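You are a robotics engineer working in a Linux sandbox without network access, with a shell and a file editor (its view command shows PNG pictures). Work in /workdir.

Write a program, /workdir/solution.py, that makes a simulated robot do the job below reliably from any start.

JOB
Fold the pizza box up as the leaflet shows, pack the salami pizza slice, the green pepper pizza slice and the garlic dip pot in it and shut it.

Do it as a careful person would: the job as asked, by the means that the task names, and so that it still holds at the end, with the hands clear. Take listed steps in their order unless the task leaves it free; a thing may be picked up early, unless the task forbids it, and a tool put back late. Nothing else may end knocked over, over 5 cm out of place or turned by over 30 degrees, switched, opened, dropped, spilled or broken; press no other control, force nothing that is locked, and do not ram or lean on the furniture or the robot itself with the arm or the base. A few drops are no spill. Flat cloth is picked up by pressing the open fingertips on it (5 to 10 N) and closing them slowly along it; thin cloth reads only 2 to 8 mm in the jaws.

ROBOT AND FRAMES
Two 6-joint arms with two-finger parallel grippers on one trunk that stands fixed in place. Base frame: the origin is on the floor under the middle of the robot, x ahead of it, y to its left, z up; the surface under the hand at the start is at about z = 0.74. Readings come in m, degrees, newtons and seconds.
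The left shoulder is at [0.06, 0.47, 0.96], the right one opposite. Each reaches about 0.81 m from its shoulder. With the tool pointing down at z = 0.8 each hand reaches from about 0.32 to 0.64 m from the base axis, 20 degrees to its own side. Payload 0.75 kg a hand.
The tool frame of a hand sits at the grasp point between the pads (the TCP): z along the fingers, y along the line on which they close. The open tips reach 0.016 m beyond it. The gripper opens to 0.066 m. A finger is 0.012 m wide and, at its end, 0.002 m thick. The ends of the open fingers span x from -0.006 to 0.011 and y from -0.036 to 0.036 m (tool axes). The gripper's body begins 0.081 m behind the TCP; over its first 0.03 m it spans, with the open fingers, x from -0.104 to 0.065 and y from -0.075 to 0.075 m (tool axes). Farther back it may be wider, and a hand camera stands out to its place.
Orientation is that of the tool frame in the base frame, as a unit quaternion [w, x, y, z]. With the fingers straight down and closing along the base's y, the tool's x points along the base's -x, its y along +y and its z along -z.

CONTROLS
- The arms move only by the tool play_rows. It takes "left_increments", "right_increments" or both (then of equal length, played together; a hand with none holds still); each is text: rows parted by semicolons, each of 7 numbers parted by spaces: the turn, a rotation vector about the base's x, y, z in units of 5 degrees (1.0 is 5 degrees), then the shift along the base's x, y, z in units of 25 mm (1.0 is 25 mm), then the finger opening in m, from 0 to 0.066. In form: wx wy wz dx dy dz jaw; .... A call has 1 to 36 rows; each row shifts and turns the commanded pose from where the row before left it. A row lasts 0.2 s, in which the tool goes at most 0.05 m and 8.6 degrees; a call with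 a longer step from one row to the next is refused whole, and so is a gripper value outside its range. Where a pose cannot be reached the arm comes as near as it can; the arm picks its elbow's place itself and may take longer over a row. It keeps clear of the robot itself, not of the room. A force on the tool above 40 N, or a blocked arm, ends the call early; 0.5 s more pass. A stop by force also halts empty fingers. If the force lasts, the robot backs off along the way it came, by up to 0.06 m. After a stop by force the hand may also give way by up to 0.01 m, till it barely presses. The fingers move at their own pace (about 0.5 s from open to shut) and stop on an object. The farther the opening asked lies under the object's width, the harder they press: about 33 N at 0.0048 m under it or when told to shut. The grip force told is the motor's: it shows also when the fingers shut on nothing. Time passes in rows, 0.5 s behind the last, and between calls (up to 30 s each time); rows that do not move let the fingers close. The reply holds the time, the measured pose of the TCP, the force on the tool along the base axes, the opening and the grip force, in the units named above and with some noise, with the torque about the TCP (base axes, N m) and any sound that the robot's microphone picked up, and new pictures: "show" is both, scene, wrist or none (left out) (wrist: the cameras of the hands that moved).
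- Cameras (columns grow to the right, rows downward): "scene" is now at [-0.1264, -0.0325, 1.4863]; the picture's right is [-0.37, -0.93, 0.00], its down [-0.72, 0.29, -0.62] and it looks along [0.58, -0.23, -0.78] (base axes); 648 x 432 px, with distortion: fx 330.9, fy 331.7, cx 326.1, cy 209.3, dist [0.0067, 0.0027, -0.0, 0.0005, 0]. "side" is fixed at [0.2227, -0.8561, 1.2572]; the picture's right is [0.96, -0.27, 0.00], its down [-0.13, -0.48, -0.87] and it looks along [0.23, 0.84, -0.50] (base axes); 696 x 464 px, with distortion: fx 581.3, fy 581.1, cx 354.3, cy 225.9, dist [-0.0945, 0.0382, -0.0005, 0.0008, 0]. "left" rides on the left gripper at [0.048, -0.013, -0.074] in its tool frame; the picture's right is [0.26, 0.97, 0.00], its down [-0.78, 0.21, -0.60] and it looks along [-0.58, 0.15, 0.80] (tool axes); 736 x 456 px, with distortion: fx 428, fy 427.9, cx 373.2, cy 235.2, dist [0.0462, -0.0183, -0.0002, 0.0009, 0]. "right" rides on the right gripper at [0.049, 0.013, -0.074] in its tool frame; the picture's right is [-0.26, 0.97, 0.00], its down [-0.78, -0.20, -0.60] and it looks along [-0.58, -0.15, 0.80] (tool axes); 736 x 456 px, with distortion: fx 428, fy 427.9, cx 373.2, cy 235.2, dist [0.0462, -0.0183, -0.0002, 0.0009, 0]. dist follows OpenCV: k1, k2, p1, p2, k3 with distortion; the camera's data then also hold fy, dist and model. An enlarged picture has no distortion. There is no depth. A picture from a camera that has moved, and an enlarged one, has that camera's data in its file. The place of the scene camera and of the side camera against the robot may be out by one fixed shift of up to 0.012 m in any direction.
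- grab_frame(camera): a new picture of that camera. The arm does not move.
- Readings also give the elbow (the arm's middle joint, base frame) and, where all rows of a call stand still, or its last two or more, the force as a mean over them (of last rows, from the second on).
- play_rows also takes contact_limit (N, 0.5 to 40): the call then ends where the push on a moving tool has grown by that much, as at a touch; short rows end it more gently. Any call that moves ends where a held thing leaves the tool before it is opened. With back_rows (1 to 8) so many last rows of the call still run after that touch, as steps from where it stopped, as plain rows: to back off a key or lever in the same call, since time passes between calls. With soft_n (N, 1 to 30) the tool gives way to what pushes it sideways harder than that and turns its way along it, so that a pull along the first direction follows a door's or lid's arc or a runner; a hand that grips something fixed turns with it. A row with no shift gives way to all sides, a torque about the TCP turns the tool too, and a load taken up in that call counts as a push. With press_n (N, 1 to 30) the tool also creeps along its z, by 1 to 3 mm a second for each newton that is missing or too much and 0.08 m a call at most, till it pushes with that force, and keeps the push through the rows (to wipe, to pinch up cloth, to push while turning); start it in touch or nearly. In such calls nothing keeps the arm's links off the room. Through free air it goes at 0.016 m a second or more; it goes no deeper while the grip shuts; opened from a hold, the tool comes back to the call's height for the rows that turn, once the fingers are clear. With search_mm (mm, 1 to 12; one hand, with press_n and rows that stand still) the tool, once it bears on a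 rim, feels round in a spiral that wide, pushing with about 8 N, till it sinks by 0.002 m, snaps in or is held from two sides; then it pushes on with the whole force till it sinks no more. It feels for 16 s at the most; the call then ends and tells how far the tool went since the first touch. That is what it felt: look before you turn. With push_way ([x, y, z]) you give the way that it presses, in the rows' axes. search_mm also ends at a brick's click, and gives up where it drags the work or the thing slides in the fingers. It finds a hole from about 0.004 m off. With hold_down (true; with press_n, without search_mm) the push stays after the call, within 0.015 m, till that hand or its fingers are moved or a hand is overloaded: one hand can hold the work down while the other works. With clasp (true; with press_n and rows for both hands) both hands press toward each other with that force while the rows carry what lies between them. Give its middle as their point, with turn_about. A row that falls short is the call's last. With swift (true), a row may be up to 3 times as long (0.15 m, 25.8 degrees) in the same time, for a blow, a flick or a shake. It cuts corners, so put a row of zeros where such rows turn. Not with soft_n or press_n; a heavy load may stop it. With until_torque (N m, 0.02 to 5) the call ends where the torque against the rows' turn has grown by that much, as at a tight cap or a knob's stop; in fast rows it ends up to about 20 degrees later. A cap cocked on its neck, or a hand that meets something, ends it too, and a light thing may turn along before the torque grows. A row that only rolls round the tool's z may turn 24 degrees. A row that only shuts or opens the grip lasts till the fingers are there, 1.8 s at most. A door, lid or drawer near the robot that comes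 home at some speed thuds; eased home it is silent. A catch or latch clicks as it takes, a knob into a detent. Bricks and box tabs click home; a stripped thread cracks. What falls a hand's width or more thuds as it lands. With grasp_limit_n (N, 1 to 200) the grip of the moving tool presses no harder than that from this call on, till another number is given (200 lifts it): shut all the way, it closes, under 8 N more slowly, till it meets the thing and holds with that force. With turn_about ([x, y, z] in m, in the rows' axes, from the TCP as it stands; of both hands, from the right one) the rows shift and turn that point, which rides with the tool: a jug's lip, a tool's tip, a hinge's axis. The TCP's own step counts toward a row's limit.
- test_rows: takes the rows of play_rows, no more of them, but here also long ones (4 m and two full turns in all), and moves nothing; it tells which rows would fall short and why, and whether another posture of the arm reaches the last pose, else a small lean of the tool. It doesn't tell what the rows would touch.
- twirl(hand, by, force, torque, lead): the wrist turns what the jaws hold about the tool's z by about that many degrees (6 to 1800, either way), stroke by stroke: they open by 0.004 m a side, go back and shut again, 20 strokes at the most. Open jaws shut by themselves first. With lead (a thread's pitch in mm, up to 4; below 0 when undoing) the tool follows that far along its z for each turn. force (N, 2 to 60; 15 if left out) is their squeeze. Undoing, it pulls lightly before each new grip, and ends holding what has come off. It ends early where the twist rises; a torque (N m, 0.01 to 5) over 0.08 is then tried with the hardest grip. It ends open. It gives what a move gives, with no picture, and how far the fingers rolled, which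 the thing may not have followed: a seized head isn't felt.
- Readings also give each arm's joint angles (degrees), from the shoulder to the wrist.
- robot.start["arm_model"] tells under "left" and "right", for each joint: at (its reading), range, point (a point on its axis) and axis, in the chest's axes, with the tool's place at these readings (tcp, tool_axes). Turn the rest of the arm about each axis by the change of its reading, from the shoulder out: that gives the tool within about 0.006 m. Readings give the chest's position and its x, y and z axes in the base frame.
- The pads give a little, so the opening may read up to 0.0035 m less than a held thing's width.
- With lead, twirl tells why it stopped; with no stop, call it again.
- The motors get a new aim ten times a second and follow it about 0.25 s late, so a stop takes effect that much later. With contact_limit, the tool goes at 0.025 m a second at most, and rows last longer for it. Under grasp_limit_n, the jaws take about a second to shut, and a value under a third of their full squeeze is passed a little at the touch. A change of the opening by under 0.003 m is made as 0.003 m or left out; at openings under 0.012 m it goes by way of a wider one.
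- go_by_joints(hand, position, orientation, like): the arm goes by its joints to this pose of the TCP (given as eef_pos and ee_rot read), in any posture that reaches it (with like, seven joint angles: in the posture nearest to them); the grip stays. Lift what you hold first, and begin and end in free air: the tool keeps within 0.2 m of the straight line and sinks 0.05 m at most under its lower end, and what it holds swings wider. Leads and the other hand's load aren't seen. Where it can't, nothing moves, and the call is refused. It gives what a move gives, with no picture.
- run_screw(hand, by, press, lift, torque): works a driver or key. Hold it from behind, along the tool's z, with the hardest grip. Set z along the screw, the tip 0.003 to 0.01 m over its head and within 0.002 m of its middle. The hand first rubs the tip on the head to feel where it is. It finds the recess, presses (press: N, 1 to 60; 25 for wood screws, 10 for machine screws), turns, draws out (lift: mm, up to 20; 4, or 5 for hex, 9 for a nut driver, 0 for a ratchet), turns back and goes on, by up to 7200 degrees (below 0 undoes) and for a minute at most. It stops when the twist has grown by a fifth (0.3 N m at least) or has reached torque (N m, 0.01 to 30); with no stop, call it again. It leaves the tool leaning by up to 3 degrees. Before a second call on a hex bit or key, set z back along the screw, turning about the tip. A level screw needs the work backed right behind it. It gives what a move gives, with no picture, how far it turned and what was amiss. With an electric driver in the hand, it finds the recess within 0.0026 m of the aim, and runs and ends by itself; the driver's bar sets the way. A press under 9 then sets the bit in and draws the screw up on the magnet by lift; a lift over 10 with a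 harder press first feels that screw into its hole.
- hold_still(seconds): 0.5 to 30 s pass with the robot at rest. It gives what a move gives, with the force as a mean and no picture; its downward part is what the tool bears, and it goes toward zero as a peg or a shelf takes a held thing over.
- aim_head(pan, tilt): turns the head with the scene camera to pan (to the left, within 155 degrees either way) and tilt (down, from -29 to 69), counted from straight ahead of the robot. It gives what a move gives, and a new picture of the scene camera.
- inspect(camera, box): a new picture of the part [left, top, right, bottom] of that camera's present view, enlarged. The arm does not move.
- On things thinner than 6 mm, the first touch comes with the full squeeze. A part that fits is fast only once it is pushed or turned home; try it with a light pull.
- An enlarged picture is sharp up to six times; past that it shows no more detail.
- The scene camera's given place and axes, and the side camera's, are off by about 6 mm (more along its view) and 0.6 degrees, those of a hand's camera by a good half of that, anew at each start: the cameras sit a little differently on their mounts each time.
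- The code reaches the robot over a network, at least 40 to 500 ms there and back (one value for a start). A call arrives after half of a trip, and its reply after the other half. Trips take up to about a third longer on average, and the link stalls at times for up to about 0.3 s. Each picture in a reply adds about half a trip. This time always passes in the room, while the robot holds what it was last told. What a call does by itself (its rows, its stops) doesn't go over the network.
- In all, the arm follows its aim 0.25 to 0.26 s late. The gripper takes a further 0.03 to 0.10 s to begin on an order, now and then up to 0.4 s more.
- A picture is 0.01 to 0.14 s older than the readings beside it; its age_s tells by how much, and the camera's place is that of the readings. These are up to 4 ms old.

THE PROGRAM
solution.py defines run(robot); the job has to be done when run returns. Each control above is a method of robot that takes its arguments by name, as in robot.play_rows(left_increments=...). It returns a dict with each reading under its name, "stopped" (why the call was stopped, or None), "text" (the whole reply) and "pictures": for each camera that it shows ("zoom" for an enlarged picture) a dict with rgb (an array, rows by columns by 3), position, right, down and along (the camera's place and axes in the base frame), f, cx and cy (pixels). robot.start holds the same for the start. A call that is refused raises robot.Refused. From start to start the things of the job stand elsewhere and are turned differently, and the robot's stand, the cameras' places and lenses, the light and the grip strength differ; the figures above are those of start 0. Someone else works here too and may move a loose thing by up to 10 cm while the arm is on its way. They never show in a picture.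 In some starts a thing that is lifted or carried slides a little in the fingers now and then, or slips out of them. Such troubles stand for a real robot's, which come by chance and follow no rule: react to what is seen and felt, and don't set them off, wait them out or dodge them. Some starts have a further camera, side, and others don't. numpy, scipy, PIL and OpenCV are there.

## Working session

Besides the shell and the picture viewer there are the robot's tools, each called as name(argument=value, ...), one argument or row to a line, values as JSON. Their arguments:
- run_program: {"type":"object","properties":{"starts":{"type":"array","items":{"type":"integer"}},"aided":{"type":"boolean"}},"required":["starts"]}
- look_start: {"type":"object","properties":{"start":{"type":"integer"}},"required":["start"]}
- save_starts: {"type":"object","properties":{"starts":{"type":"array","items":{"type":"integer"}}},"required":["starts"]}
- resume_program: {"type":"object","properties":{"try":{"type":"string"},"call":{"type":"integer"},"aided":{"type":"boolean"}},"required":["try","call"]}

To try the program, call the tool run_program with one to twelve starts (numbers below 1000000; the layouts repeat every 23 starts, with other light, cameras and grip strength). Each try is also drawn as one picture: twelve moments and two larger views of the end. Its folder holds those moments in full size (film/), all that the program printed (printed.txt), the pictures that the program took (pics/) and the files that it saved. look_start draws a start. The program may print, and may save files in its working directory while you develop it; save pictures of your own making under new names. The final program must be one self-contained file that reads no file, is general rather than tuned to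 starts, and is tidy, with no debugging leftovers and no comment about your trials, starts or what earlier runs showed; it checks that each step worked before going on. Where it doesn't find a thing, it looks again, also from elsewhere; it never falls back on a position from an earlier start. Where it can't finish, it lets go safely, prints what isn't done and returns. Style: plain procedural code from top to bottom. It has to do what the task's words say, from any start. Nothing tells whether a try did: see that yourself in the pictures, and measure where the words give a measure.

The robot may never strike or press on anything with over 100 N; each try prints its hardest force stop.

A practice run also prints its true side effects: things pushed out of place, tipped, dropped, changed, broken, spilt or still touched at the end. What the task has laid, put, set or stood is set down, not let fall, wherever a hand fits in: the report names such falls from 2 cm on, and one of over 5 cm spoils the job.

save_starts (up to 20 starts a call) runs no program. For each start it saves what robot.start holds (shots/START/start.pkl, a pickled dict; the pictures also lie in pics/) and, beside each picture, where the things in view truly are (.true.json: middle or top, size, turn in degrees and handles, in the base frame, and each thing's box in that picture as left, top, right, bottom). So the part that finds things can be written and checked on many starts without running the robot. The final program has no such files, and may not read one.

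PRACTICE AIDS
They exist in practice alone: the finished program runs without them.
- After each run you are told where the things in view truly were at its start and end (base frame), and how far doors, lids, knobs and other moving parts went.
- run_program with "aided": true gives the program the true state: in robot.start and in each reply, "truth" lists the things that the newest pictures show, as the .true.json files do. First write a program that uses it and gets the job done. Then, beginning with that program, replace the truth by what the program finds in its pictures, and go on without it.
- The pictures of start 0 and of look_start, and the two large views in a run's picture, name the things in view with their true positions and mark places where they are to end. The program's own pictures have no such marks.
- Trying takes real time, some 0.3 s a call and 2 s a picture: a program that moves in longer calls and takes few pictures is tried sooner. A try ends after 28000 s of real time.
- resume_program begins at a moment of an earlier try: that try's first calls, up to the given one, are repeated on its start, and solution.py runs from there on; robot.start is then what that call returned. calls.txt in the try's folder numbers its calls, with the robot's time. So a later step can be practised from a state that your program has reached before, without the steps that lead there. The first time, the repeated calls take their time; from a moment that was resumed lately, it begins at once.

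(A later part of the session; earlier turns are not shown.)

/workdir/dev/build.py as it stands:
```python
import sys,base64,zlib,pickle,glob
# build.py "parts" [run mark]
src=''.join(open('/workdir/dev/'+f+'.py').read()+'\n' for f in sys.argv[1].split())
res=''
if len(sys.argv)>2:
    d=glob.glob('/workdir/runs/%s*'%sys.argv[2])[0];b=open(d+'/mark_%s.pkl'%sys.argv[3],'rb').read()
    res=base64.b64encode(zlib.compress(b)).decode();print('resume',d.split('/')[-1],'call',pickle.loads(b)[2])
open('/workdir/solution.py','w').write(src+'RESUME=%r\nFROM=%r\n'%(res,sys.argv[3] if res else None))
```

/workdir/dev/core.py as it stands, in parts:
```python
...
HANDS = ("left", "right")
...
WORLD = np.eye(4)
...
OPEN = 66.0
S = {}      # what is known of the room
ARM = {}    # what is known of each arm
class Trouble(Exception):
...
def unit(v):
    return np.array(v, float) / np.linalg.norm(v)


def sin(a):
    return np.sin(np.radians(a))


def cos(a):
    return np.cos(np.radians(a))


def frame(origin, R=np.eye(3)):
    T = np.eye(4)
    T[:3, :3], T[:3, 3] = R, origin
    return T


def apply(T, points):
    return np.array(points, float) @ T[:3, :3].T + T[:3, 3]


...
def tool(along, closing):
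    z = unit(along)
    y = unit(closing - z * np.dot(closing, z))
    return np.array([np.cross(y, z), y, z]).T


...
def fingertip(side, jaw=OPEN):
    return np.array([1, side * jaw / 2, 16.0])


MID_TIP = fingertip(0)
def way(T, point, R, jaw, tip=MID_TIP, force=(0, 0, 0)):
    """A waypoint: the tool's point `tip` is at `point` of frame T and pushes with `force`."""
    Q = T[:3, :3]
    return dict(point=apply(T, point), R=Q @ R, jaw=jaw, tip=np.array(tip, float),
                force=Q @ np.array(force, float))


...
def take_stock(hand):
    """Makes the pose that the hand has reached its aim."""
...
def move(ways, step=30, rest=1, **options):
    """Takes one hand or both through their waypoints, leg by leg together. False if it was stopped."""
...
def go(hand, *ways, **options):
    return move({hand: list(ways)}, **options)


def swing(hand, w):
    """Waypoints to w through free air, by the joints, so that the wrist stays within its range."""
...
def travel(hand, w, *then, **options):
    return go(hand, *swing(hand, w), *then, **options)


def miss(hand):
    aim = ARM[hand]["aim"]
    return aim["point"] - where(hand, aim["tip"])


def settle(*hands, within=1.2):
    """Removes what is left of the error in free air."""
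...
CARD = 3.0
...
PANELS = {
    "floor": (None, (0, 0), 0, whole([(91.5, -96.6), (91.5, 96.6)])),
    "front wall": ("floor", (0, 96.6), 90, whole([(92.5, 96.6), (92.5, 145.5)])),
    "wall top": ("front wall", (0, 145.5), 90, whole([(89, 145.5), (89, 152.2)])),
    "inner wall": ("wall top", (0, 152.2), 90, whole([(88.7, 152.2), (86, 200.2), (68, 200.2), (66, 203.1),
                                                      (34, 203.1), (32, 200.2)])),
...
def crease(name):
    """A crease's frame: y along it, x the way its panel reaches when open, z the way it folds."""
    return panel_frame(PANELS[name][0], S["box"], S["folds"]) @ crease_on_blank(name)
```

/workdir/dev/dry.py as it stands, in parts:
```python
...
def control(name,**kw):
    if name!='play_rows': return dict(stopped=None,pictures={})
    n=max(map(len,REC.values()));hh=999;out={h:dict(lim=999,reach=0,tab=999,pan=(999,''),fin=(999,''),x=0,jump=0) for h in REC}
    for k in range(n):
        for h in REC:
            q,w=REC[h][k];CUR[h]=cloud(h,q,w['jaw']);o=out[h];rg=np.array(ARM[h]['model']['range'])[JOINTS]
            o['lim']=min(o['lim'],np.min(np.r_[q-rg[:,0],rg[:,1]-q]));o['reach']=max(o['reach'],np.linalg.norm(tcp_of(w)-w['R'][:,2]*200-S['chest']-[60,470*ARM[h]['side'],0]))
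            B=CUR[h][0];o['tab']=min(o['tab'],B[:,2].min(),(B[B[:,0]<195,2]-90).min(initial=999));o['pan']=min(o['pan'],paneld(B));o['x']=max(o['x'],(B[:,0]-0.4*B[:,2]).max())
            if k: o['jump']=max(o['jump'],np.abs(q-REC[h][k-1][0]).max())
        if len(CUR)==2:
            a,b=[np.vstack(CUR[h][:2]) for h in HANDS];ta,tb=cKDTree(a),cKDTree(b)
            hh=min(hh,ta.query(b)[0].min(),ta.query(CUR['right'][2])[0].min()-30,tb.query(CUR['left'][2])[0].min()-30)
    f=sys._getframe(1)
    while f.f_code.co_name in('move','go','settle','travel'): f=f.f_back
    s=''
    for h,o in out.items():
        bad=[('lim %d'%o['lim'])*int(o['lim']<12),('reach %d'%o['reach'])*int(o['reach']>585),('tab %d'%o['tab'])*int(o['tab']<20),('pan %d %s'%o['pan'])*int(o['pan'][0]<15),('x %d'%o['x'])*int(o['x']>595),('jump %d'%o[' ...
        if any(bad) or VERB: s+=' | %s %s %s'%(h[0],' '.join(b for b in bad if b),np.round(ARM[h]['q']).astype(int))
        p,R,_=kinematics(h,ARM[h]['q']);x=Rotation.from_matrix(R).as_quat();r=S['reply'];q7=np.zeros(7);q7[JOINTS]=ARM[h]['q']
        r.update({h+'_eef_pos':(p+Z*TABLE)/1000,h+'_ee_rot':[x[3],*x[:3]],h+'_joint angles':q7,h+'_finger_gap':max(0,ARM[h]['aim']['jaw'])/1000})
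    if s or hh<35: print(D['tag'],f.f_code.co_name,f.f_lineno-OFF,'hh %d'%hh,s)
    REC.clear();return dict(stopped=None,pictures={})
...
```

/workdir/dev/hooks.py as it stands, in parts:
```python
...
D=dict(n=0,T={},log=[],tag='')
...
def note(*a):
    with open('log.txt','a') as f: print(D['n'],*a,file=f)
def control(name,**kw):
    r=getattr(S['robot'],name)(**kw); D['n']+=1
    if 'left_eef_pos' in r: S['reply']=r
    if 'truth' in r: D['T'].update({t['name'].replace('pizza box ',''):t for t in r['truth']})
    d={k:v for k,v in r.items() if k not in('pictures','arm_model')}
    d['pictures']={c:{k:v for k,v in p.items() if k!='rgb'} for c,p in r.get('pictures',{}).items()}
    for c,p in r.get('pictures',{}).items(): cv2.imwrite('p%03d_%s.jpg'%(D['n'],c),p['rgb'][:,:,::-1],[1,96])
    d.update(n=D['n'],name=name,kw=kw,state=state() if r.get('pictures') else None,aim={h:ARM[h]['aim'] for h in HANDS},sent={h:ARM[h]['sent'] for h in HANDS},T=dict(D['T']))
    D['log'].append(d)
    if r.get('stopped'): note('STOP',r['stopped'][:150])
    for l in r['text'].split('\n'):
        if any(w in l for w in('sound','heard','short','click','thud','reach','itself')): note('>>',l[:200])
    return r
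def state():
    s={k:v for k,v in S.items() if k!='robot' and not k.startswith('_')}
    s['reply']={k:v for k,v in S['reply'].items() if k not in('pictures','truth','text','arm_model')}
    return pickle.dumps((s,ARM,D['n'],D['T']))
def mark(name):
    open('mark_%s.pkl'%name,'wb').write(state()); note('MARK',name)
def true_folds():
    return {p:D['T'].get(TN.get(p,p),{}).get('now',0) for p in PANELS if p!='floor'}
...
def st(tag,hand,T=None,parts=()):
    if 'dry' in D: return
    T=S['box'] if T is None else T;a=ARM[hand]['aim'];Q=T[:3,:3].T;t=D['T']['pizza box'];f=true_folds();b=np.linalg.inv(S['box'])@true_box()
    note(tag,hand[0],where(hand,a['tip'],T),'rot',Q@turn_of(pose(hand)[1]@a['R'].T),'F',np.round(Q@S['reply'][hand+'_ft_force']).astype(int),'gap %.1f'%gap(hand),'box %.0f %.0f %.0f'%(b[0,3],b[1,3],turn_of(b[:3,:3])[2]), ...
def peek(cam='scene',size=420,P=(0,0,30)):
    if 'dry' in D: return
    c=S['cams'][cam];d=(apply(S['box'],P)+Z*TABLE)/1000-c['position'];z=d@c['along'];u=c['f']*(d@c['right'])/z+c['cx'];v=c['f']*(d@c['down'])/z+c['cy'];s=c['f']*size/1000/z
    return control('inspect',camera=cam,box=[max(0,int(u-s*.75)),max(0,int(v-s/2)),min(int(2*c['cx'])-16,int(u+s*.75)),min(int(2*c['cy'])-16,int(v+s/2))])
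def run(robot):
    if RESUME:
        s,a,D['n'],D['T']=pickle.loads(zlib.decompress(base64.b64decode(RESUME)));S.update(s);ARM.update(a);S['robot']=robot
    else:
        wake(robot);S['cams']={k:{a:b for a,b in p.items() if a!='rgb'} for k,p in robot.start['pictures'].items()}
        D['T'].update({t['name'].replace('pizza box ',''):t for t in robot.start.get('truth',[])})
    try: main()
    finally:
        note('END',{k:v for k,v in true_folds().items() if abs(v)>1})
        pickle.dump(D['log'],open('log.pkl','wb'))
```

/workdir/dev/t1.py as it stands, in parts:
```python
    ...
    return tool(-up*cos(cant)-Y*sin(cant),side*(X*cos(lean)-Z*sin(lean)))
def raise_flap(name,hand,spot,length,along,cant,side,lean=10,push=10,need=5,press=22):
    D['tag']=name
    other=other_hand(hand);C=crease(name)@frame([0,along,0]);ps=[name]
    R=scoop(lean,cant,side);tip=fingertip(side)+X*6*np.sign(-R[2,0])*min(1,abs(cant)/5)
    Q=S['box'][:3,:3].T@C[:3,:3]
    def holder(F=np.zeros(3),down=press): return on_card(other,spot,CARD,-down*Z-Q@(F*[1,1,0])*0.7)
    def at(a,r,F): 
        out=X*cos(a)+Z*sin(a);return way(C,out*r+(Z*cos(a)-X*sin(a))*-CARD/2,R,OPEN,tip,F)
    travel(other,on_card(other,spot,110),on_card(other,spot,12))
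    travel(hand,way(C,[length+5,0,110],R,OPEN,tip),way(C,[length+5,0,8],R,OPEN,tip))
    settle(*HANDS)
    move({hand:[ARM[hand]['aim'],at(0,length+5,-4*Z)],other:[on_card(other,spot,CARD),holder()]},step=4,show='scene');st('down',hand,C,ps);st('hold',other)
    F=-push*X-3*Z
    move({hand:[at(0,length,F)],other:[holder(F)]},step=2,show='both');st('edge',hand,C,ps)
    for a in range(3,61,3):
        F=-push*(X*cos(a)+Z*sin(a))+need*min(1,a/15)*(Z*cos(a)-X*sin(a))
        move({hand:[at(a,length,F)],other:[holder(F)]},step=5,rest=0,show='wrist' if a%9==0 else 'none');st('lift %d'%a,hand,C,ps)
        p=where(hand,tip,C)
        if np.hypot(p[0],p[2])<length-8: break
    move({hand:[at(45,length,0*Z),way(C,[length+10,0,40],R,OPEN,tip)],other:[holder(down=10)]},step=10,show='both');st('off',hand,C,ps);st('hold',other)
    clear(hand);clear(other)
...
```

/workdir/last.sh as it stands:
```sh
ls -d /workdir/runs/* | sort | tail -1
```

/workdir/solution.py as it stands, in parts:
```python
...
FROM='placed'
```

```bash
cd /workdir/dev; cat > t2.py <<'E'
def set_offsets():
    if 'dry' in D: return
    for h,o in(('left',[0.78,-0.08,0.5,-2.61,-1.04,3.45]),('right',[-0.99,-0.01,-0.7,1.95,2.1,-2.27])):
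        ARM[h]['offset']=np.array(o);sent=ARM[h]['sent'];take_stock(h);ARM[h]['sent']=sent
look=aided_look
def other_hand(hand): return HANDS[hand=='left']
def reaching(hand,point,least=10):
    """Tool axes that lean in the arm's own plane, as far as the reach asks for."""
    out=(point-S['chest']-np.array(ARM[hand]['model']['point'][1])*1000)*[1,1,0]
    lean=np.degrees(np.arcsin(np.clip((np.linalg.norm(out)-540)/216,sin(least),0.75)))
    return tool(unit(out)*sin(lean)-Z*cos(lean),np.cross(Z,out))
def parked(hand):
    p=np.array([300,430*ARM[hand]['side'],190.])
    return way(WORLD,p,reaching(hand,p,0),OPEN)
def on_card(hand,spot,height,force=(0,0,0),T=None,jaw=OPEN):
    T=S['box'] if T is None else T
    s=ARM[hand]['side']
    return way(T,[*spot,height],tool(-Z*cos(30)-s*Y*sin(30),s*X),jaw,(6,0,16),force)
def shifted(w,by,**changes): return dict(w,point=w['point']+by,**changes)
def risen(hand,height=110):
    w=ARM[hand]['aim'];return shifted(w,Z*max(0,height-w['point'][2]),force=np.zeros(3))
def clear(*hands):
    move({h:[risen(h)] for h in hands},rest=0)
    move({h:swing(h,parked(h)) for h in hands})
def hold(hand,spot,press):
    travel(hand,on_card(hand,spot,110),on_card(hand,spot,12));settle(hand,within=3)
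    go(hand,on_card(hand,spot,CARD),on_card(hand,spot,CARD,-press*Z),step=4)
def let_go(*hands):
    move({h:[dict(ARM[h]['aim'],force=np.zeros(3)),shifted(ARM[h]['aim'],12*Z,force=np.zeros(3))] for h in hands},step=6,rest=0)
    clear(*hands)
def slide_to(x,y,spots={'left':(0,30),'right':(0,-237)}):
    D['tag']='slide'
    goal=frame([x,y,0])
    move({h:swing(h,on_card(h,spots[h],110)) for h in HANDS},rest=0)
    move({h:[on_card(h,spots[h],12)] for h in HANDS});settle(*HANDS,within=3)
    move({h:[on_card(h,spots[h],CARD),on_card(h,spots[h],CARD,-9*Z)] for h in HANDS},step=5)
    drag={h:4*unit(apply(goal,[*spots[h],0])-apply(S['box'],[*spots[h],0]))-9*Z for h in HANDS}
    move({h:[on_card(h,spots[h],CARD,drag[h],goal),on_card(h,spots[h],CARD,drag[h],goal),on_card(h,spots[h],CARD,-9*Z,goal)] for h in HANDS},step=6,rest=2)
    for h in HANDS: st('slid',h,goal)
    for h in HANDS: ARM[h]['aim']=shifted(ARM[h]['aim'],-miss(h)*[1,1,0])
    S['box']=goal;let_go(*HANDS)
def scoop(lean,cant,side):
    """Tool axes in a crease's frame: the jaws close across the crease."""
    up=X*sin(lean)+Z*cos(lean)
    return tool(-up*cos(cant)-Y*sin(cant),side*(X*cos(lean)-Z*sin(lean)))
def radial(a): return X*cos(a)+Z*sin(a)
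def raise_flap(name,hand,spot,length,along,cant,side,over,lean=10,push=14,need=7,press=22):
    D['tag']=name
    other=other_hand(hand);C=crease(name)@frame([0,along,0]);ps=[name]
    R=scoop(lean,cant,side);corner=X*6*np.sign(-R[2,0])*min(1,abs(cant)/5);tip=fingertip(side)+corner
    Q=S['box'][:3,:3].T@C[:3,:3]
    def holder(F=np.zeros(3),down=press): return on_card(other,spot,CARD,-down*Z-Q@(F*[1,1,0])*0.5)
    def at(a,r,F): return way(C,radial(a)*r-radial(a+90)*CARD/2,R,OPEN,tip,F)
    hold(other,spot,press)
    travel(hand,way(C,[length+5,0,110],R,OPEN,tip),way(C,[length+5,0,8],R,OPEN,tip));settle(hand)
    go(hand,at(0,length+5,-4*Z),step=4);st('down',hand,C,ps)
    F=-push*X-3*Z
    move({hand:[at(0,length,F)],other:[holder(F)]},step=2);st('edge',hand,C,ps)
    for arc in(np.arange(0,13,1.5),np.arange(13.5,25,1.5),np.arange(25.5,40,1.5)):
        Fs=[-push*radial(a)+need*min(1,(a+3)/15)*radial(a+90) for a in arc]
        move({hand:[at(a,length,F) for a,F in zip(arc,Fs)],other:[holder(F) for F in Fs]},step=5);st('lift %d'%arc[-1],hand,C,ps)
    move({hand:[at(30,length,-4*radial(30)),at(24,length+6,0*Z),way(C,[length+2,0,5],R,OPEN,tip)],other:[holder()]},step=4);st('off',hand,C,ps)
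    deep=15
    def under(a,jaw=OPEN,F=need):
        return way(C,radial(a)*length-radial(a+90)*CARD/2-radial(90-lean)*deep,R,jaw,fingertip(side,jaw),F*radial(a+90))
    for arc in(range(20,50,3),range(50,81,3)):
        ws=[under(a,np.interp(a,[50,80],[OPEN,30]),need*min(1,(a-20)/15)) for a in arc]
        move({hand:ws,other:[holder(C[:3,:3].T@w['force']) for w in ws]},step=8);st('sweep %d'%arc[-1],hand,C,ps)
    def pinch(a,jaw,down=0): return way(C,radial(a)*(length-22),scoop(90-a,cant,side),jaw,MID_TIP,-down*Z)
    move({hand:[pinch(78,14),pinch(78,0)],other:[holder(down=10)]},step=3,rest=3,show='both');st('pinch',hand,C,ps)
    let_go(other)
    for top in over:
        go(hand,*[pinch(a,0,3) for a in np.linspace(84,top,8)],step=4,rest=2,show='both');st('twist %d'%top,hand,C,ps)
        go(hand,pinch(top-16,0,2),pinch(top-16,25),step=4,rest=3);st('free',hand,C,ps)
        if top!=over[-1]: go(hand,pinch(top-16,0),rest=3)
    if 'dry' in D: S['folds'][name]=top-17
    clear(hand)
def push_ear(name,hand,over):
    D['tag']=name
    C=crease(name);up=np.sign(C[2,1])*Y
    p=apply(C,[20,0,20]);Rw=reaching(hand,p,0);R=C[:3,:3].T@Rw
    def at(a,height=8,off=0,F=0):
        n=radial(a+90);half=9*abs(R[:,0]@n)+7*abs(R[:,1]@n)
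        return way(C,radial(a)*36-n*(half+CARD/2+off)+up*height,R,0,MID_TIP-Z*12,F*n)
    travel(hand,at(0,85,10),at(0,21,10));settle(hand,within=2)
    go(hand,*[at(a,21,0,2) for a in np.linspace(0,over,12)],step=8,rest=2,show='scene');st('pushed',hand,C,[name,PANELS[name][0]])
    go(hand,at(over-15,21),at(over-25,21,5),at(over-25,85,5),step=12);st('free',hand,C,[name,PANELS[name][0]])
    if 'dry' in D: S['folds'][name]=over-17
STEPS=[]
def step(f): STEPS.append(f);return f
@step
def begin():
    set_offsets()
    r=control('aim_head',pan=5,tilt=55)
    if 'dry' not in D: S['cams']['scene']={a:b for a,b in r['pictures']['scene'].items() if a!='rgb'}
    look()
@step
def near():
    raise_flap('near side','right',(0,45),49.1,20,20,1,[100,104]);look()
@step
def far():
    slide_to(370,115);look()
    raise_flap('far side','left',(0,-40),49.1,25,20,-1,[104]);look();peek()
@step
def ears():
    hold('right',(0,-40),12)
    for n in('far front ear','near front ear'): push_ear(n,'left',110)
    clear('left');let_go('right');look()
    hold('left',(0,40),12)
    for n in('far back ear','near back ear'): push_ear(n,'right',110)
    clear('right');let_go('left');look();peek()
E
cat > main.py <<'E'
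def main():
    names=[f.__name__ for f in STEPS]
    for f in STEPS[names.index(FROM) if FROM else 0:]:
        mark(f.__name__);f()
    mark('end')
E
python3 build.py "core hooks t2 main" && python3 dry.py
```

```text
near side raise_flap 61 hh 31 
near side raise_flap 61 hh 26 
near side raise_flap 61 hh 21 
near side raise_flap 62 hh 22 
near side raise_flap 68 hh 20 
near side raise_flap 68 hh 18 
near side raise_flap 70 hh 18 
near side let_go 29 hh 26 
near side clear 23 hh 27 
near side raise_flap 73 hh 205  | r lim 3 reach 594 [ 58  67  34  20  68 -34]
near side raise_flap 74 hh 205  | r lim 5 reach 587 [ 63  57  54   4  49 -28]
near side raise_flap 73 hh 205  | r lim -2 reach 602 [ 57  72  24  23  75 -33]
near side raise_flap 74 hh 205  | r lim 3 reach 594 [ 62  58  50   9  53 -30]
slide slide_to 38 hh 163  | l pan 7 near front ear [  36   33  113   58   28 -105]
far side raise_flap 61 hh 32 
far side raise_flap 61 hh 27 
far side raise_flap 61 hh 22 
far side raise_flap 62 hh 23 
far side raise_flap 68 hh 21 
far side raise_flap 68 hh 19 
far side raise_flap 70 hh 20 
far side let_go 29 hh 27 
far front ear push_ear 86 hh 10 
far front ear push_ear 87 hh 18 
near front ear push_ear 86 hh 1 
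near front ear push_ear 87 hh 1 
near front ear clear 23 hh 31 
far back ear push_ear 86 hh 30 
near back ear push_ear 85 hh 34 
near back ear push_ear 86 hh 0 
near back ear push_ear 87 hh 0 
near back ear clear 23 hh 22 
```

```bash
cd /workdir/dev; python3 - <<'E'
s=open('t2.py').read()
a=s.index("    def pinch(a,jaw,down=0)")
s=s[:a]+'''    move({hand:[under(64,30,0),shifted(under(64,30,0),6*C[:3,0])],other:[holder(down=10)]},step=5);st('left',hand,C,ps)
    if 'dry' in D: S['folds'][name]=64
    go(hand,shifted(ARM[hand]['aim'],apply(C,45*radial(64))-C[:3,3]),rest=0)
    clear(hand);let_go(other)
def twist(name,hand,length,along,cant,side,top):
    D['tag']=name+' twist';ps=[name]
    C=crease(name)@frame([0,along,0]);now=S['folds'][name]
    def pinch(a,jaw,down=0,r=length-22): return way(C,radial(a)*r,scoop(90-a,cant,side),jaw,MID_TIP,-down*Z)
    travel(hand,pinch(now,36,r=115),pinch(now,36));settle(hand);st('at',hand,C,ps)
    go(hand,pinch(now,0),rest=3);st('pinch',hand,C,ps)
    go(hand,*[pinch(a,0,3) for a in np.linspace(now,top,int((top-now)/3)+2)],step=4,rest=2,show='both');st('twist %d'%top,hand,C,ps)
    go(hand,pinch(top-17,0,2),pinch(top-17,30),step=4,rest=3);st('free',hand,C,ps)
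    if 'dry' in D: S['folds'][name]=top-17
    go(hand,pinch(top-17,30,r=115),rest=0)
def push_ear(name,hand,over):
    D['tag']=name
    C=crease(name);up=np.sign(C[2,1])*Y
    R=C[:3,:3].T@on_card(hand,(0,0),0)['R']
    def at(a,height=3,off=0,F=0):
        n=radial(a+90)
        return way(C,radial(a)*34-n*(6+CARD/2+off)+up*height,R,0,MID_TIP,F*n)
    travel(hand,at(0,85,12),at(0,3,12));settle(hand,within=2)
    go(hand,*[at(a,F=2) for a in np.linspace(0,over,12)],step=8,rest=2,show='scene');st('pushed',hand,C,[name,PANELS[name][0]])
    go(hand,at(over-15),at(over-25,off=5),at(over-25,85,5),step=12);st('free',hand,C,[name,PANELS[name][0]])
    if 'dry' in D: S['folds'][name]=over-17
'''+s[s.index('STEPS=[]'):]
s=s.replace("cant,side,over,lean","cant,side,lean").replace(",[100,104]);look()",");look()").replace(",[104]);look();peek()",""");look();peek()
@step
def walls():
    for top in(100,104):
        twist('far side','left',49.1,0,20,-1,top);look()
    twist('near side','left',49.1,0,-20,1,104);clear('left');look();peek()""").replace("(0,-40),12","(0,-55),12").replace("(0,40),12","(0,55),12")
open('t2.py','w').write(s)
E
python3 build.py "core hooks t2 main" && python3 dry.py | grep -v raise_flap
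```

```text
far side twist twist 77 hh 494  | l lim -39 reach 612 tab -149 pan 0 far front ear x 604 [ 29 109   2  45 135 156]
far side twist twist 77 hh 583  | l lim -39 tab -149 pan 0 floor x 602 [ 29 109   2  45 135 156]
far side twist twist 77 hh 583  | l lim -39 tab -149 pan 0 floor x 602 [ 29 109   2  45 135 156]
far side twist twist 77 hh 583  | l lim -39 tab -149 pan 0 floor x 602 [ 29 109   2  45 135 156]
far side twist twist 78 hh 583  | l lim -39 tab -149 pan 0 floor x 602 [ 29 109   2  45 135 156]
far side twist twist 79 hh 583  | l lim -51 tab -198 pan 0 floor x 602 [ 38 121   2  30 160 156]
far side twist twist 80 hh 605  | l lim -50 tab -196 [ 33 118   2  44 150 166]
far side twist twist 82 hh 551  | l lim -43 tab -159 pan 0 far front ear [ 32 105   2  43 149 163]
far side twist twist 77 hh 476  | l lim -47 reach 592 tab -185 pan 0 far front ear [ 33 118   2  44 150 166]
far side twist twist 77 hh 605  | l lim -47 tab -185 [ 33 118   2  44 150 166]
far side twist twist 77 hh 605  | l lim -47 tab -185 [ 33 118   2  44 150 166]
far side twist twist 77 hh 605  | l lim -47 tab -185 [ 33 118   2  44 150 166]
far side twist twist 78 hh 605  | l lim -47 tab -185 [ 33 118   2  44 150 166]
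far side twist twist 79 hh 605  | l lim -52 tab -206 [ 39 122   2  23 162 150]
far side twist twist 80 hh 607  | l lim -51 tab -199 [ 34 118   2  42 152 165]
far side twist twist 82 hh 552  | l lim -45 tab -164 pan 0 far front ear [ 34 107   2  43 153 165]
near side twist twist 77 hh 418  | l lim -61 tab -170 pan 0 back wall [ 53 106   2 -21 170 -11]
near side twist twist 77 hh 237  | l lim -6261 tab -542 pan 0 back wall jump 356 [   82  6279     2  -144   150 -6437]
near side twist twist 77 hh 245  | l lim -7892 tab -434 jump 351 [   70  7892     6   -37     5 -8067]
near side twist twist 77 hh 732  | l lim -8759 tab -532 jump 347 [   76  8793     2  -107   163 -8935]
near side twist twist 77 hh 469  | l lim -9404 tab -404 jump 296 [  247  9198   131  -196   118 -9579]
near side twist twist 78 hh 469  | l lim -9404 tab -24 [  247  9198   131  -196   118 -9579]
near side twist twist 79 hh 462  | l lim -9404 tab -24 [  226  9210   111  -148   131 -9559]
near side twist twist 80 hh 462  | l lim -9392 [  234  9206   121  -168   129 -9568]
near side twist twist 82 hh 440  | l lim -9391 [  234  9222   119  -165   141 -9563]
near side twist clear 23 hh 440  | l lim -9388 [  234  9222   119  -165   141 -9563]
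near side twist clear 24 hh 445  | l lim -9383 tab -105 jump 96 [  230  9060   139  -165   138 -9421]
near side twist clear 24 hh 658  | l lim -9242 tab -149 [  225  8944   120  -157   139 -9273]
near side twist clear 24 hh 463  | l lim -9091 jump 22 [  225  8851   137   -33   153 -8998]
near side twist clear 24 hh 608  | l lim -8818 tab -125 jump 99 [  220  8666   120    24   222 -8808]
near side twist clear 24 hh 503  | l lim -8629 jump 35 [  217  8527   119    27   224 -8664]
near side twist clear 24 hh 496  | l lim -8485 tab -38 jump 40 [  211  8348   173    33   214 -8514]
near side twist clear 24 hh 783  | l lim -8340 tab -120 [  210  8250   121    32   226 -8376]
near side twist clear 24 hh 525  | l lim -8196 jump 20 [  208  8140   121    65   207 -8196]
near side twist clear 24 hh 565  | l lim -8069 tab -128 jump 64 [  204  7971   122    36   228 -8090]
near side twist clear 24 hh 621  | l lim -7910 tab -56 [  200  7833   120    40   230 -7946]
near side twist clear 24 hh 561  | l lim -7766 tab -1 [  198  7738   169   141   236 -7676]
near side twist clear 24 hh 698  | l lim -7659 tab -126 jump 32 [  193  7555   122    45   231 -7657]
near side twist clear 24 hh 603  | l lim -7481 jump 25 [  191  7421   120    49   230 -7510]
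near side twist clear 24 hh 620  | l lim -7349 tab -69 jump 22 [  186  7256   165    47   233 -7394]
near side twist clear 24 hh 801  | l lim -7218 tab -116 [  184  7184   122    51   234 -7273]
near side twist clear 24 hh 646  | l lim -7110 [  182  7068   122    53   235 -7153]
near side twist clear 24 hh 654  | l lim -6994 tab -36 jump 20 [  171  6923   177    70   218 -7008]
near side twist clear 24 hh 746  | l lim -6846 tab -119 [  176  6837   123    58   237 -6913]
near side twist clear 24 hh 685  | l lim -6763 [  174  6721   123    59   238 -6794]
near side twist clear 24 hh 691  | l lim -6647 tab -23 [  172  6623   175   113   237 -6589]
near side twist clear 24 hh 697  | l lim -6538 tab -112 [  168  6489   123    64   240 -6554]
near side twist clear 24 hh 707  | l lim -6416 [  165  6374   123    66   241 -6434]
near side twist clear 24 hh 681  | l lim -6300 tab -12 [  162  6289   164   112   243 -6231]
near side twist clear 24 hh 670  | l lim -6213 tab -105 [  159  6142   123    70   243 -6195]
near side twist clear 24 hh 655  | l lim -6068 [  157  6026   124    72   244 -6075]
near side twist clear 24 hh 708  | l lim -5953 [  154  5941   151   105   244 -5890]
near side twist clear 24 hh 633  | l lim -5867 tab -99 [  151  5795   124    76   246 -5835]
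near side twist clear 24 hh 610  | l lim -5721 [  148  5679   124    78   247 -5716]
near side twist clear 24 hh 750  | l lim -5605 [  145  5587   140    98   247 -5552]
near side twist clear 24 hh 585  | l lim -5514 tab -97 [  142  5445   126    82   249 -5478]
near side twist clear 24 hh 566  | l lim -5373 tab -33 [  140  5332   124    85   250 -5356]
near side twist clear 24 hh 734  | l lim -5258 [  137  5231   132    94   251 -5213]
near side twist clear 24 hh 564  | l lim -5159 tab -96 [  134  5090   131    87   252 -5121]
near side twist clear 24 hh 518  | l lim -5019 tab -68 [  131  4985   125    91   253 -4997]
near side twist clear 24 hh 700  | l lim -4911 [  128  4874   126    95   254 -4870]
near side twist clear 24 hh 573  | l lim -4802 tab -98 [  125  4729   141    93   254 -4765]
near side twist clear 24 hh 490  | l lim -4658 tab -65 [  123  4638   125    97   256 -4638]
near side twist clear 24 hh 652  | l lim -4564 [  120  4522   125    99   257 -4518]
near side twist clear 24 hh 616  | l lim -4448 tab -104 [  117  4375   151   100   256 -4403]
near side twist clear 24 hh 484  | l lim -4302 tab -65 [  114  4290   125   103   258 -4278]
near side twist clear 24 hh 603  | l lim -4217 [  111  4175   126   105   259 -4159]
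near side twist clear 24 hh 588  | l lim -4101 tab -110 [  108  4031   158   108   261 -4035]
near side twist clear 24 hh 478  | l lim -3955 tab -70 [  106  3943   126   109   261 -3919]
near side twist clear 24 hh 552  | l lim -3869 [  103  3827   126   112   262 -3800]
near side twist clear 24 hh 570  | l lim -3754 tab -116 [   93  3696   159   113   264 -3662]
near side twist clear 24 hh 483  | l lim -3619 tab -95 [   97  3596   126   116   264 -3560]
near side twist clear 24 hh 516  | l lim -3522 [   95  3480   126   118   265 -3440]
near side twist clear 24 hh 659  | l lim -3407 tab -124 [   92  3360   153   120   277 -3302]
near side twist clear 24 hh 498  | l lim -3284 tab -114 [   89  3249   127   122   267 -3201]
near side twist clear 24 hh 510  | l lim -3175 [   86  3133   127   124   268 -3081]
near side twist clear 24 hh 742  | l lim -3059 tab -129 [   84  3018   143   125   279 -2948]
near side twist clear 24 hh 487  | l lim -2943 tab -128 [   80  2900   127   128   269 -2842]
near side twist clear 24 hh 489  | l lim -2827 [   78  2786   127   130   270 -2722]
near side twist clear 24 hh 812  | l lim -2712 tab -131 [   75  2671   133   132   276 -2597]
near side twist clear 24 hh 503  | l lim -2598 tab -143 [   72  2548   129   134   269 -2486]
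near side twist clear 24 hh 489  | l lim -2476 tab -10 [   70  2438   127   136   273 -2362]
near side twist clear 24 hh 817  | l lim -2365 tab -117 [   67  2323   128   139   274 -2243]
near side twist clear 24 hh 531  | l lim -2249 tab -157 [   63  2190   133   141   266 -2130]
near side twist clear 24 hh 501  | l lim -2118 tab -15 [   59  2091   128   144   277 -2004]
near side twist clear 24 hh 750  | l lim -2018 tab -101 [   58  1965   128   145   277 -1873]
near side twist clear 24 hh 530  | l lim -1891 tab -168 [   54  1819   129   148   273 -1733]
near side twist clear 24 hh 527  | l lim -1747 [   51  1687   128   150   279 -1585]
near side twist clear 24 hh 588  | l lim -1613 tab -178 jump 24 [   41  1538   149   147   286 -1431]
near side twist clear 24 hh 551  | l lim -1461 tab -126 [   44  1410   128   154   282 -1297]
near side twist clear 24 hh 614  | l lim -1335 [   41  1271   129   157   283 -1154]
near side twist clear 24 hh 604  | l lim -1196 tab -180 jump 30 [   37  1106   138   160   268 -1016]
near side twist clear 24 hh 584  | l lim -1033 tab 1 jump 22 [  35  993  129  161  285 -866]
near side twist clear 24 hh 773  | l lim -919 tab -175 [  31  854  134  165  291 -722]
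near side twist clear 24 hh 607  | l lim -780 tab -178 [  27  716  129  167  287 -579]
near side twist clear 24 hh 611  | l lim -641 jump 35 [  24  577  130  170  288 -435]
near side twist clear 24 hh 657  | l lim -502 tab -171 jump 31 [  20  405  152  172  279 -293]
near side twist clear 24 hh 641  | l lim -330 tab -47 [  14  299  130  178  291 -151]
near side twist clear 24 hh 748  | l lim -224 tab -100 [ 14 160 130 177 292  -4]
near side twist clear 24 hh 679  | l lim -176 tab -183 jump 42 [ 10   9 129 179 279 140]
near side twist clear 24 hh 687  | l lim -167 [  9 -17 130 180 293 180]
far front ear push_ear 90 hh 189  | l lim -163 jump 77 [ 14  13 106  81 132  -7]
far front ear push_ear 90 hh 102  | l lim -1 [  16   36   98   43   45 -105]
near front ear push_ear 90 hh 106  | l tab 8 [  31   13  146   83   25 -137]
near front ear push_ear 91 hh 51  | l tab 8 [  32   19  132   67   27 -119]
near back ear push_ear 90 hh 104  | r tab 8 [ 61  32 108  47  20 -71]
near back ear push_ear 91 hh 51  | r tab 8 [ 57  39  91  35  28 -61]
```

run_program(
  starts=[15],
  aided=true,
)

```text
start 15: the program ran to its end; ended at 333 s after 135 calls; force stops 1, the hardest at 61 N; side effects: none; picture: runs/013_start15/film.png
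truly, at the start (base frame, m): pizza box middle [0.431, 0.124, 0.741], turned 178.0 degrees; salami pizza slice middle [0.611, -0.359, 0.762], turned 92.0 degrees; pizza box inside top [0.431, 0.122, 0.743], turned 178.0 degrees; green pepper pizza slice middle [0.526, -0.368, 0.762], turned 101.0 degrees; garlic dip pot middle [0.439, -0.378, 0.763], turned -83.0 degrees; pizza board middle [0.526, -0.368, 0.746], turned -83.0 degrees; pizza box right back ear middle [0.311, 0.007, 0.741], turned to 0.0 degrees (shut 90.0, open 0.0); pizza box right side middle [0.315, 0.127, 0.741], turned to 0.0 degrees (shut 90.0, open 0.0); pizza box back wall middle [0.427, 0.003, 0.741], turned to -0.0 degrees (shut 90.0, open 0.0); pizza box lid flap middle [0.421, -0.225, 0.741], turned to 0.0 degrees (shut 90.0, open 0.0); pizza box right lid wing middle [0.318, -0.114, 0.741], turned to 0.0 degrees (shut 90.0, open 0.0); pizza box lid middle [0.424, -0.113, 0.741], turned to 0.0 degrees (shut 90.0, open 0.0); pizza box right front ear middle [0.319, 0.25, 0.741], turned to -0.0 degrees (shut 90.0, open 0.0); pizza box left back ear middle [0.543, 0.0, 0.741], turned to 0.0 degrees (shut 90.0, open 0.0); pizza box left side middle [0.547, 0.12, 0.741], turned to 0.0 degrees (shut 90.0, open 0.0); pizza box front wall middle [0.435, 0.245, 0.741], turned to -0.0 degrees (shut 90.0, open 0.0)
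truly, at the end (base frame, m): pizza box middle [0.365, 0.124, 0.742], turned -178.0 degrees; salami pizza slice middle [0.611, -0.359, 0.762], turned 92.0 degrees; pizza box inside top [0.365, 0.123, 0.743], turned -178.0 degrees; green pepper pizza slice middle [0.526, -0.368, 0.762], turned 101.0 degrees; garlic dip pot middle [0.439, -0.378, 0.763], turned -83.0 degrees; pizza box left front ear middle [0.472, 0.251, 0.754], turned to 0.0 degrees (shut 90.0, open 0.0); pizza box wall top middle [0.359, 0.273, 0.742], turned to -0.0 degrees (shut 90.0, open 0.0); pizza box inner wall middle [0.358, 0.301, 0.742], turned to -0.0 degrees (shut 90.0, open 0.0); pizza box left side middle [0.477, 0.129, 0.754], turned to 30.9 degrees (shut 90.0, open 0.0); pizza box front wall middle [0.36, 0.246, 0.742], turned to 0.0 degrees (shut 90.0, open 0.0); pizza board middle [0.526, -0.368, 0.746], turned -83.0 degrees; pizza box right front ear middle [0.244, 0.242, 0.742], turned to 0.1 degrees (shut 90.0, open 0.0); pizza box left back ear middle [0.482, 0.008, 0.754], turned to 0.0 degrees (shut 90.0, open 0.0); pizza box lid flap middle [0.379, -0.224, 0.742], turned to 0.0 degrees (shut 90.0, open 0.0); pizza box right side middle [0.249, 0.12, 0.742], turned to 0.1 degrees (shut 90.0, open 0.0); pizza box back wall middle [0.37, 0.003, 0.742], turned to -0.0 degrees (shut 90.0, open 0.0)
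truly, parts that move: pizza box right back ear turns from 90 (shut) to 0 (open) degrees: 0 at the start, 0 to 0.1 on the way, 0.1 at the end; pizza box right side turns from 90 (shut) to 0 (open) degrees: 0 at the start, 0 to 9.8 on the way, 0.1 at the end; pizza box back wall turns from 90 (shut) to 0 (open) degrees: -0 at the start, -0 to -0 on the way, -0 at the end; pizza box lid flap turns from 90 (shut) to 0 (open) degrees: 0 at the start, 0 to 0 on the way, 0 at the end; pizza box right lid wing turns from 90 (shut) to 0 (open) degrees: 0 at the start, 0 to 0.1 on the way, 0 at the end; pizza box lid turns from 90 (shut) to 0 (open) degrees: 0 at the start, 0 to 0 on the way, 0 at the end; pizza box right front ear turns from 90 (shut) to 0 (open) degrees: -0 at the start, -0 to 0.1 on the way, 0.1 at the end; pizza box left back ear turns from 90 (shut) to 0 (open) degrees: 0 at the start, 0 to 0 on the way, 0 at the end
```

```bash
cd /workdir; d=$(./last.sh); cat $d/log.txt
```

```text
0 MARK begin
2 MARK near
9 down r [55.3  2.9 -1.6] rot [0.3 0.  0.3] F [ 1  4 13] gap 66.0 box 0 0 -0  0.0
10 edge r [47.7  3.1 -1. ] rot [0.7 0.9 1.2] F [21 17 10] gap 66.0 box 0 0 -0  -0.0
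11 lift 12 r [37.8  7.4  2.9] rot [1.1 1.2 0.7] F [ 10 -10  -8] gap 66.0 box 9 3 3  4.3
12 lift 24 r [35.3  8.6  7.6] rot [1.3 1.3 0.7] F [12 -4 -8] gap 66.0 box 10 4 4  9.8
13 lift 39 r [-35.9  35.3  23.9] rot [ 1.4  3.4 -4.7] F [ 0  0 -5] gap 66.0 box 11 4 5  0.1
14 off r [52.4  1.5  2.7] rot [-0.   0.1  0.2] F [-2  2  3] gap 66.0 box 11 4 5  0.1
15 sweep 47 r [ 7.4  4.6 28.3] rot [-1.2  1.3 -1.2] F [ 0  0 -5] gap 66.0 box 11 4 5  0.1
16 sweep 80 r [-24.8  10.8  39.6] rot [-0.6  1.7 -1.8] F [ 5 10  0] gap 29.8 box 11 4 5  0.1
17 left r [27.4  2.1 23.9] rot [ 0.1 -0.2  0. ] F [ -7 -17  -5] gap 29.8 box 11 4 5  0.1
24 MARK far
28 slid l [ 2.7 33.8  5.6] rot [ 0.2 -0.1  0.1] F [3 0 2] gap 65.7 box -57 -7 -2 
28 slid r [   5.2 -241.     5.2] rot [-0.  -1.  -0.2] F [6 1 2] gap 65.7 box -57 -7 -2 
38 down l [54.   0.7 -2.3] rot [ 0.2 -0.  -0.3] F [-5  3  5] gap 66.0 box 1 1 -0  0.0
39 edge l [48.7  1.2 -1.6] rot [-0.   0.2  0.3] F [26 -6 -2] gap 66.0 box 0 1 -0  0.0
40 lift 12 l [47.4  1.6  8.4] rot [-0.1  0.5  0.7] F [23 -2 -7] gap 66.0 box 0 1 -0  11.7
41 lift 24 l [43.8  2.1 19.1] rot [-0.1  0.6  0.8] F [24 -4 -4] gap 66.0 box 0 1 1  24.8
42 lift 39 l [36.6  2.3 29.8] rot [-0.   0.9  0.6] F [24 -4  0] gap 66.0 box 0 1 1  40.4
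43 off l [51.4 -1.5  7.4] rot [ 0.  -0.2 -0.3] F [-8  4  4] gap 66.0 box 0 1 1  16.8
44 sweep 47 l [33.1 -0.2 23.5] rot [-0.5  0.1  0.5] F [18 -7 -6] gap 66.0 box 0 1 1  45.5
45 sweep 80 l [ 6.3 -0.8 36.6] rot [-0.4  0.3  0.5] F [16 -4 -1] gap 31.0 box 0 1 1  80.8
46 left l [24.6  0.6 28.3] rot [0.2 0.2 0.1] F [-12   5   2] gap 30.4 box 0 1 1  57.9
54 MARK walls
55 >> left hand out of reach, approached as far as the arm can: row 23 (row 23: joint 2 at its end (1 is at the shoulder); short by 0.008 m and 3.0 degrees)
58 at l [-29.2  56.4  55.5] rot [ 0.7 -1.7 -7.8] F [17 -7 -5] gap 36.3 box 0 -0 0  40.5
59 pinch l [-29.5  56.1  56. ] rot [ 0.7 -1.6 -7.8] F [17 -8 -6] gap 0.0 box 0 -0 0  40.5
60 twist 100 l [-1.  15.3 65.1] rot [ 2.5  0.1 -0.3] F [11 -7 -4] gap 0.0 box 0 -0 0  40.5
61 free l [ 5.7 10.3 71.5] rot [ 1.7 -0.3 -1.5] F [-11   7   2] gap 30.1 box 0 -0 0  40.5
67 at l [-35.   59.3  66.9] rot [ 0.8 -0.3 -9.2] F [-9  4  2] gap 36.0 box 0 -0 0  40.5
68 pinch l [-36.6  59.7  64. ] rot [ 0.7  0.1 -9.3] F [-5  1  1] gap 0.0 box 0 -0 0  40.5
69 STOP stopped in row 12 (left hand): the force on the tool passed its limit at 61 N (the readings are from after the stop); the commanded pose is now the me
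69 >> left hand out of reach, approached as far as the arm can: row 12 (row 12: joint 2 at its end (1 is at the shoulder); short by 0.01 m and 8.0 degrees)
69 twist 104 l [-78.6  92.4  15.7] rot [ 0. -0. -0.] F [-12   6   5] gap 0.0 box -33 -1 7  30.7
71 free l [ 8.6 -2.6 27.3] rot [-0.3 -0.8 -0.1] F [ 8 -4 -4] gap 30.1 box -12 2 3  30.7
74 >> left hand out of reach, approached as far as the arm can: row 13 (row 13: the arm would meet the robot's body; short by 0.003 m and 1.0 degrees)
75 >> left hand out of reach, approached as far as the arm can: row 1 (row 1: the arm would meet the robot's body; short by 0.021 m and 6.0 degrees)
76 >> left hand out of reach, approached as far as the arm can: row 1 (row 1: the arm would meet the robot's body; short by 0.01 m and 3.0 degrees)
77 >> left hand out of reach, approached as far as the arm can: row 1 (row 1: the arm would meet the robot's body; short by 0.007 m and 2.0 degrees)
77 at l [ -5.1 200.2  18.3] rot [ 17.2 -55.5 -13.2] F [-4  5  5] gap 35.0 box -6 6 -2  0.1
78 pinch l [  0.2 195.3   8.4] rot [ 15.5 -56.1 -13. ] F [-1  0  4] gap 0.0 box -5 7 -1  0.1
79 >> left hand out of reach, approached as far as the arm can: row 12 (row 12: joint 4 at its end (1 is at the shoulder); short by 0.002 m and 4.0 degrees)
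80 twist 104 l [  7.5 189.1   7.5] rot [16.3 22.5 10.6] F [-1 -3  2] gap 0.0 box -5 7 -1  0.1
81 >> left hand out of reach, approached as far as the arm can: row 1 (row 1: the arm can't take that pose from this posture; short by 0.006 m and 3.0 degrees)
81 free l [  6.8 188.9   7.6] rot [17.5  6.4  8.3] F [-2  3  0] gap 0.0 box -5 7 -1  0.1
84 >> left hand out of reach, approached as far as the arm can: row 22 (row 22: joint 6 at its end (1 is at the shoulder); short by 0.017 m and 5.0 degrees)
86 MARK ears
87 >> right hand out of reach, approached as far as the arm can: row 19 (row 19: the arm would meet the other arm; short by 0.024 m and 3.0 degrees)
90 STOP stopped in row 3 (right hand): the arm was blocked (hand on the other arm); the commanded pose is now the measured one
91 STOP stopped in row 36 (right hand): the arm was blocked (hand on the other arm); the commanded pose is now the measured one
92 >> left hand out of reach, approached as far as the arm can: row 3 (row 3: joint 6 at its end (1 is at the shoulder); short by 0.012 m and 3.0 degrees)
96 >> left hand out of reach, approached as far as the arm can: row 7 (row 7: joint 6 at its end (1 is at the shoulder); short by 0.007 m and 0.0 degrees)
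96 pushed l [-173.1 -109.7  157.9] rot [ 65.2 -18.2  49.5] F [ -7 -13  -9] gap 0.0 box 0 0 0  0.0 30.9
97 >> left hand out of reach, approached as far as the arm can: row 4 (row 4: joint 6 at its end (1 is at the shoulder); short by 0.004 m and 0.0 degrees)
97 free l [-150.1 -130.   168.2] rot [ 65.2 -17.4  49.5] F [ 8 14  7] gap 0.0 box 0 0 0  0.0 30.9
98 >> left hand out of reach, approached as far as the arm can: row 20 (row 20: the arm would meet the other arm; short by 0.005 m and 5.0 degrees)
99 >> left hand out of reach, approached as far as the arm can: row 1 (row 1: the arm would meet the other arm; short by 0.006 m and 6.0 degrees)
100 >> left hand out of reach, approached as far as the arm can: row 1 (row 1: the arm would meet the other arm; short by 0.01 m and 2.0 degrees)
101 >> left hand out of reach, approached as far as the arm can: row 1 (row 1: the arm would meet the other arm; short by 0.005 m and 2.0 degrees)
102 >> left hand out of reach, approached as far as the arm can: row 1 (row 1: the arm would meet the other arm; short by 0.004 m and 1.0 degrees)
103 >> left hand out of reach, approached as far as the arm can: row 1 (row 1: the arm would meet the other arm; short by 0.006 m and 1.0 degrees)
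103 pushed l [-173.6 -304.6  222.2] rot [ -95.1  -93.3 -100.5] F [16 -2 -6] gap 0.0 box 0 0 0  0.1 0.1
104 free l [-197.8 -173.4  232.7] rot [-103.   -89.3 -104.4] F [-8 -4 -5] gap 0.0 box 0 0 0  0.1 0.1
106 STOP stopped in row 14 (left hand): the arm was blocked (hand on the other arm); the commanded pose is now the measured one
117 >> right hand out of reach, approached as far as the arm can: row 21 (row 21: joint 2 at its end (1 is at the shoulder); short by 0.018 m and 2.0 degrees)
118 >> right hand out of reach, approached as far as the arm can: row 1 (row 1: joint 2 at its end (1 is at the shoulder); short by 0.038 m and 6.0 degrees)
121 pushed r [ 60.  146.2  74. ] rot [  1.   -4.3 -15.1] F [ 12 -16   9] gap 0.0 box 0 0 0  0.0 30.9
122 >> right hand out of reach, approached as far as the arm can: row 4 (row 4: the arm is stretched; short by 0.003 m and 0.0 degrees)
122 free r [ 81.2 170.8  69.9] rot [  1.8  -4.7 -15.2] F [  7 -11   6] gap 0.0 box 0 0 0  0.0 30.9
127 pushed r [62.9 47.9 81.6] rot [ -1.4   0.7 -13.9] F [ 8 -4  2] gap 0.0 box 0 0 0  0.1 0.1
128 free r [ 89.8 -29.6  82.9] rot [ -1.1  -0.1 -14.5] F [-6  5 -4] gap 0.0 box 0 0 0  0.1 0.1
133 >> left hand out of reach, approached as far as the arm can: row 9 (row 9: joint 4 at its end (1 is at the shoulder); short by 0.007 m and 3.0 degrees)
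135 MARK end
135 END {'far side': 30.9}
```

```bash
cd /workdir/dev; sed -i 's/^    if s or hh<35: print(/    if (s or hh<15) and D.setdefault("np",[]).append(1) is None and len(D["np"])<25: print(/' dry.py; python3 - <<'E'
s=open('hooks.py').read()
s=s.replace("""note('>>',l[:200])
""","""note('>>',l[:200])
    if 'out of reach' in r['text'] or r.get('stopped'):
        D['bad']=D.get('bad',0)+1
        if D['bad']>2: raise Trouble('abort')
""").replace("""    try: main()
    finally:""","""    try: main()
    except Trouble as e: note('TROUBLE',e)
    finally:""")
open('hooks.py','w').write(s)
E
cat > x1.py <<'E'
STEPS.clear()
@step
def walls():
    name='far side';hand='left';other='right';side=-1;length=49.1;ps=[name]
    C=crease(name)@frame([0,40,0]);R=scoop(10,20,side);Q=S['box'][:3,:3].T@C[:3,:3];spot=(-15,-45)
    def holder(F=np.zeros(3)): return on_card(other,spot,CARD,-20*Z-Q@(F*[1,1,0])*0.8)
    def under(a,F=0,off=0):
        p=radial(a)*length-radial(80)*13 if a<80 else radial(a)*36
        return way(C,p-radial(a+90)*(CARD/2+off),R,30,fingertip(side,30),F*radial(a+90))
    hold(other,spot,20)
    travel(hand,shifted(under(35),90*Z),under(35));settle(hand)
    for top,wait in((100,0),(100,10),(120,0),(140,0),(140,10),(160,0)):
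        now=true_folds()[name] if 'dry' not in D else 40
        ws=[under(a,min(8,(a-now+3)/3)) for a in np.linspace(now,top,int((top-now)/4))]
        move({hand:ws,other:[holder(C[:3,:3].T@w['force']) for w in ws]},step=8);st('top %d'%top,hand,C,ps)
        if wait: control('hold_still',seconds=wait);st('held',hand,C,ps)
        ws=[under(a,0,min(4,(top-a)/8)) for a in np.linspace(top,max(35,now-10),12)]
        move({hand:ws,other:[holder()]},step=10);st('back',hand,C,ps)
        if top in(100,160): control('hold_still',seconds=10);st('later',hand,C,ps)
E
python3 build.py "core hooks t2 x1 main" 013 walls
```

```text
resume 013_start15 call 54
```

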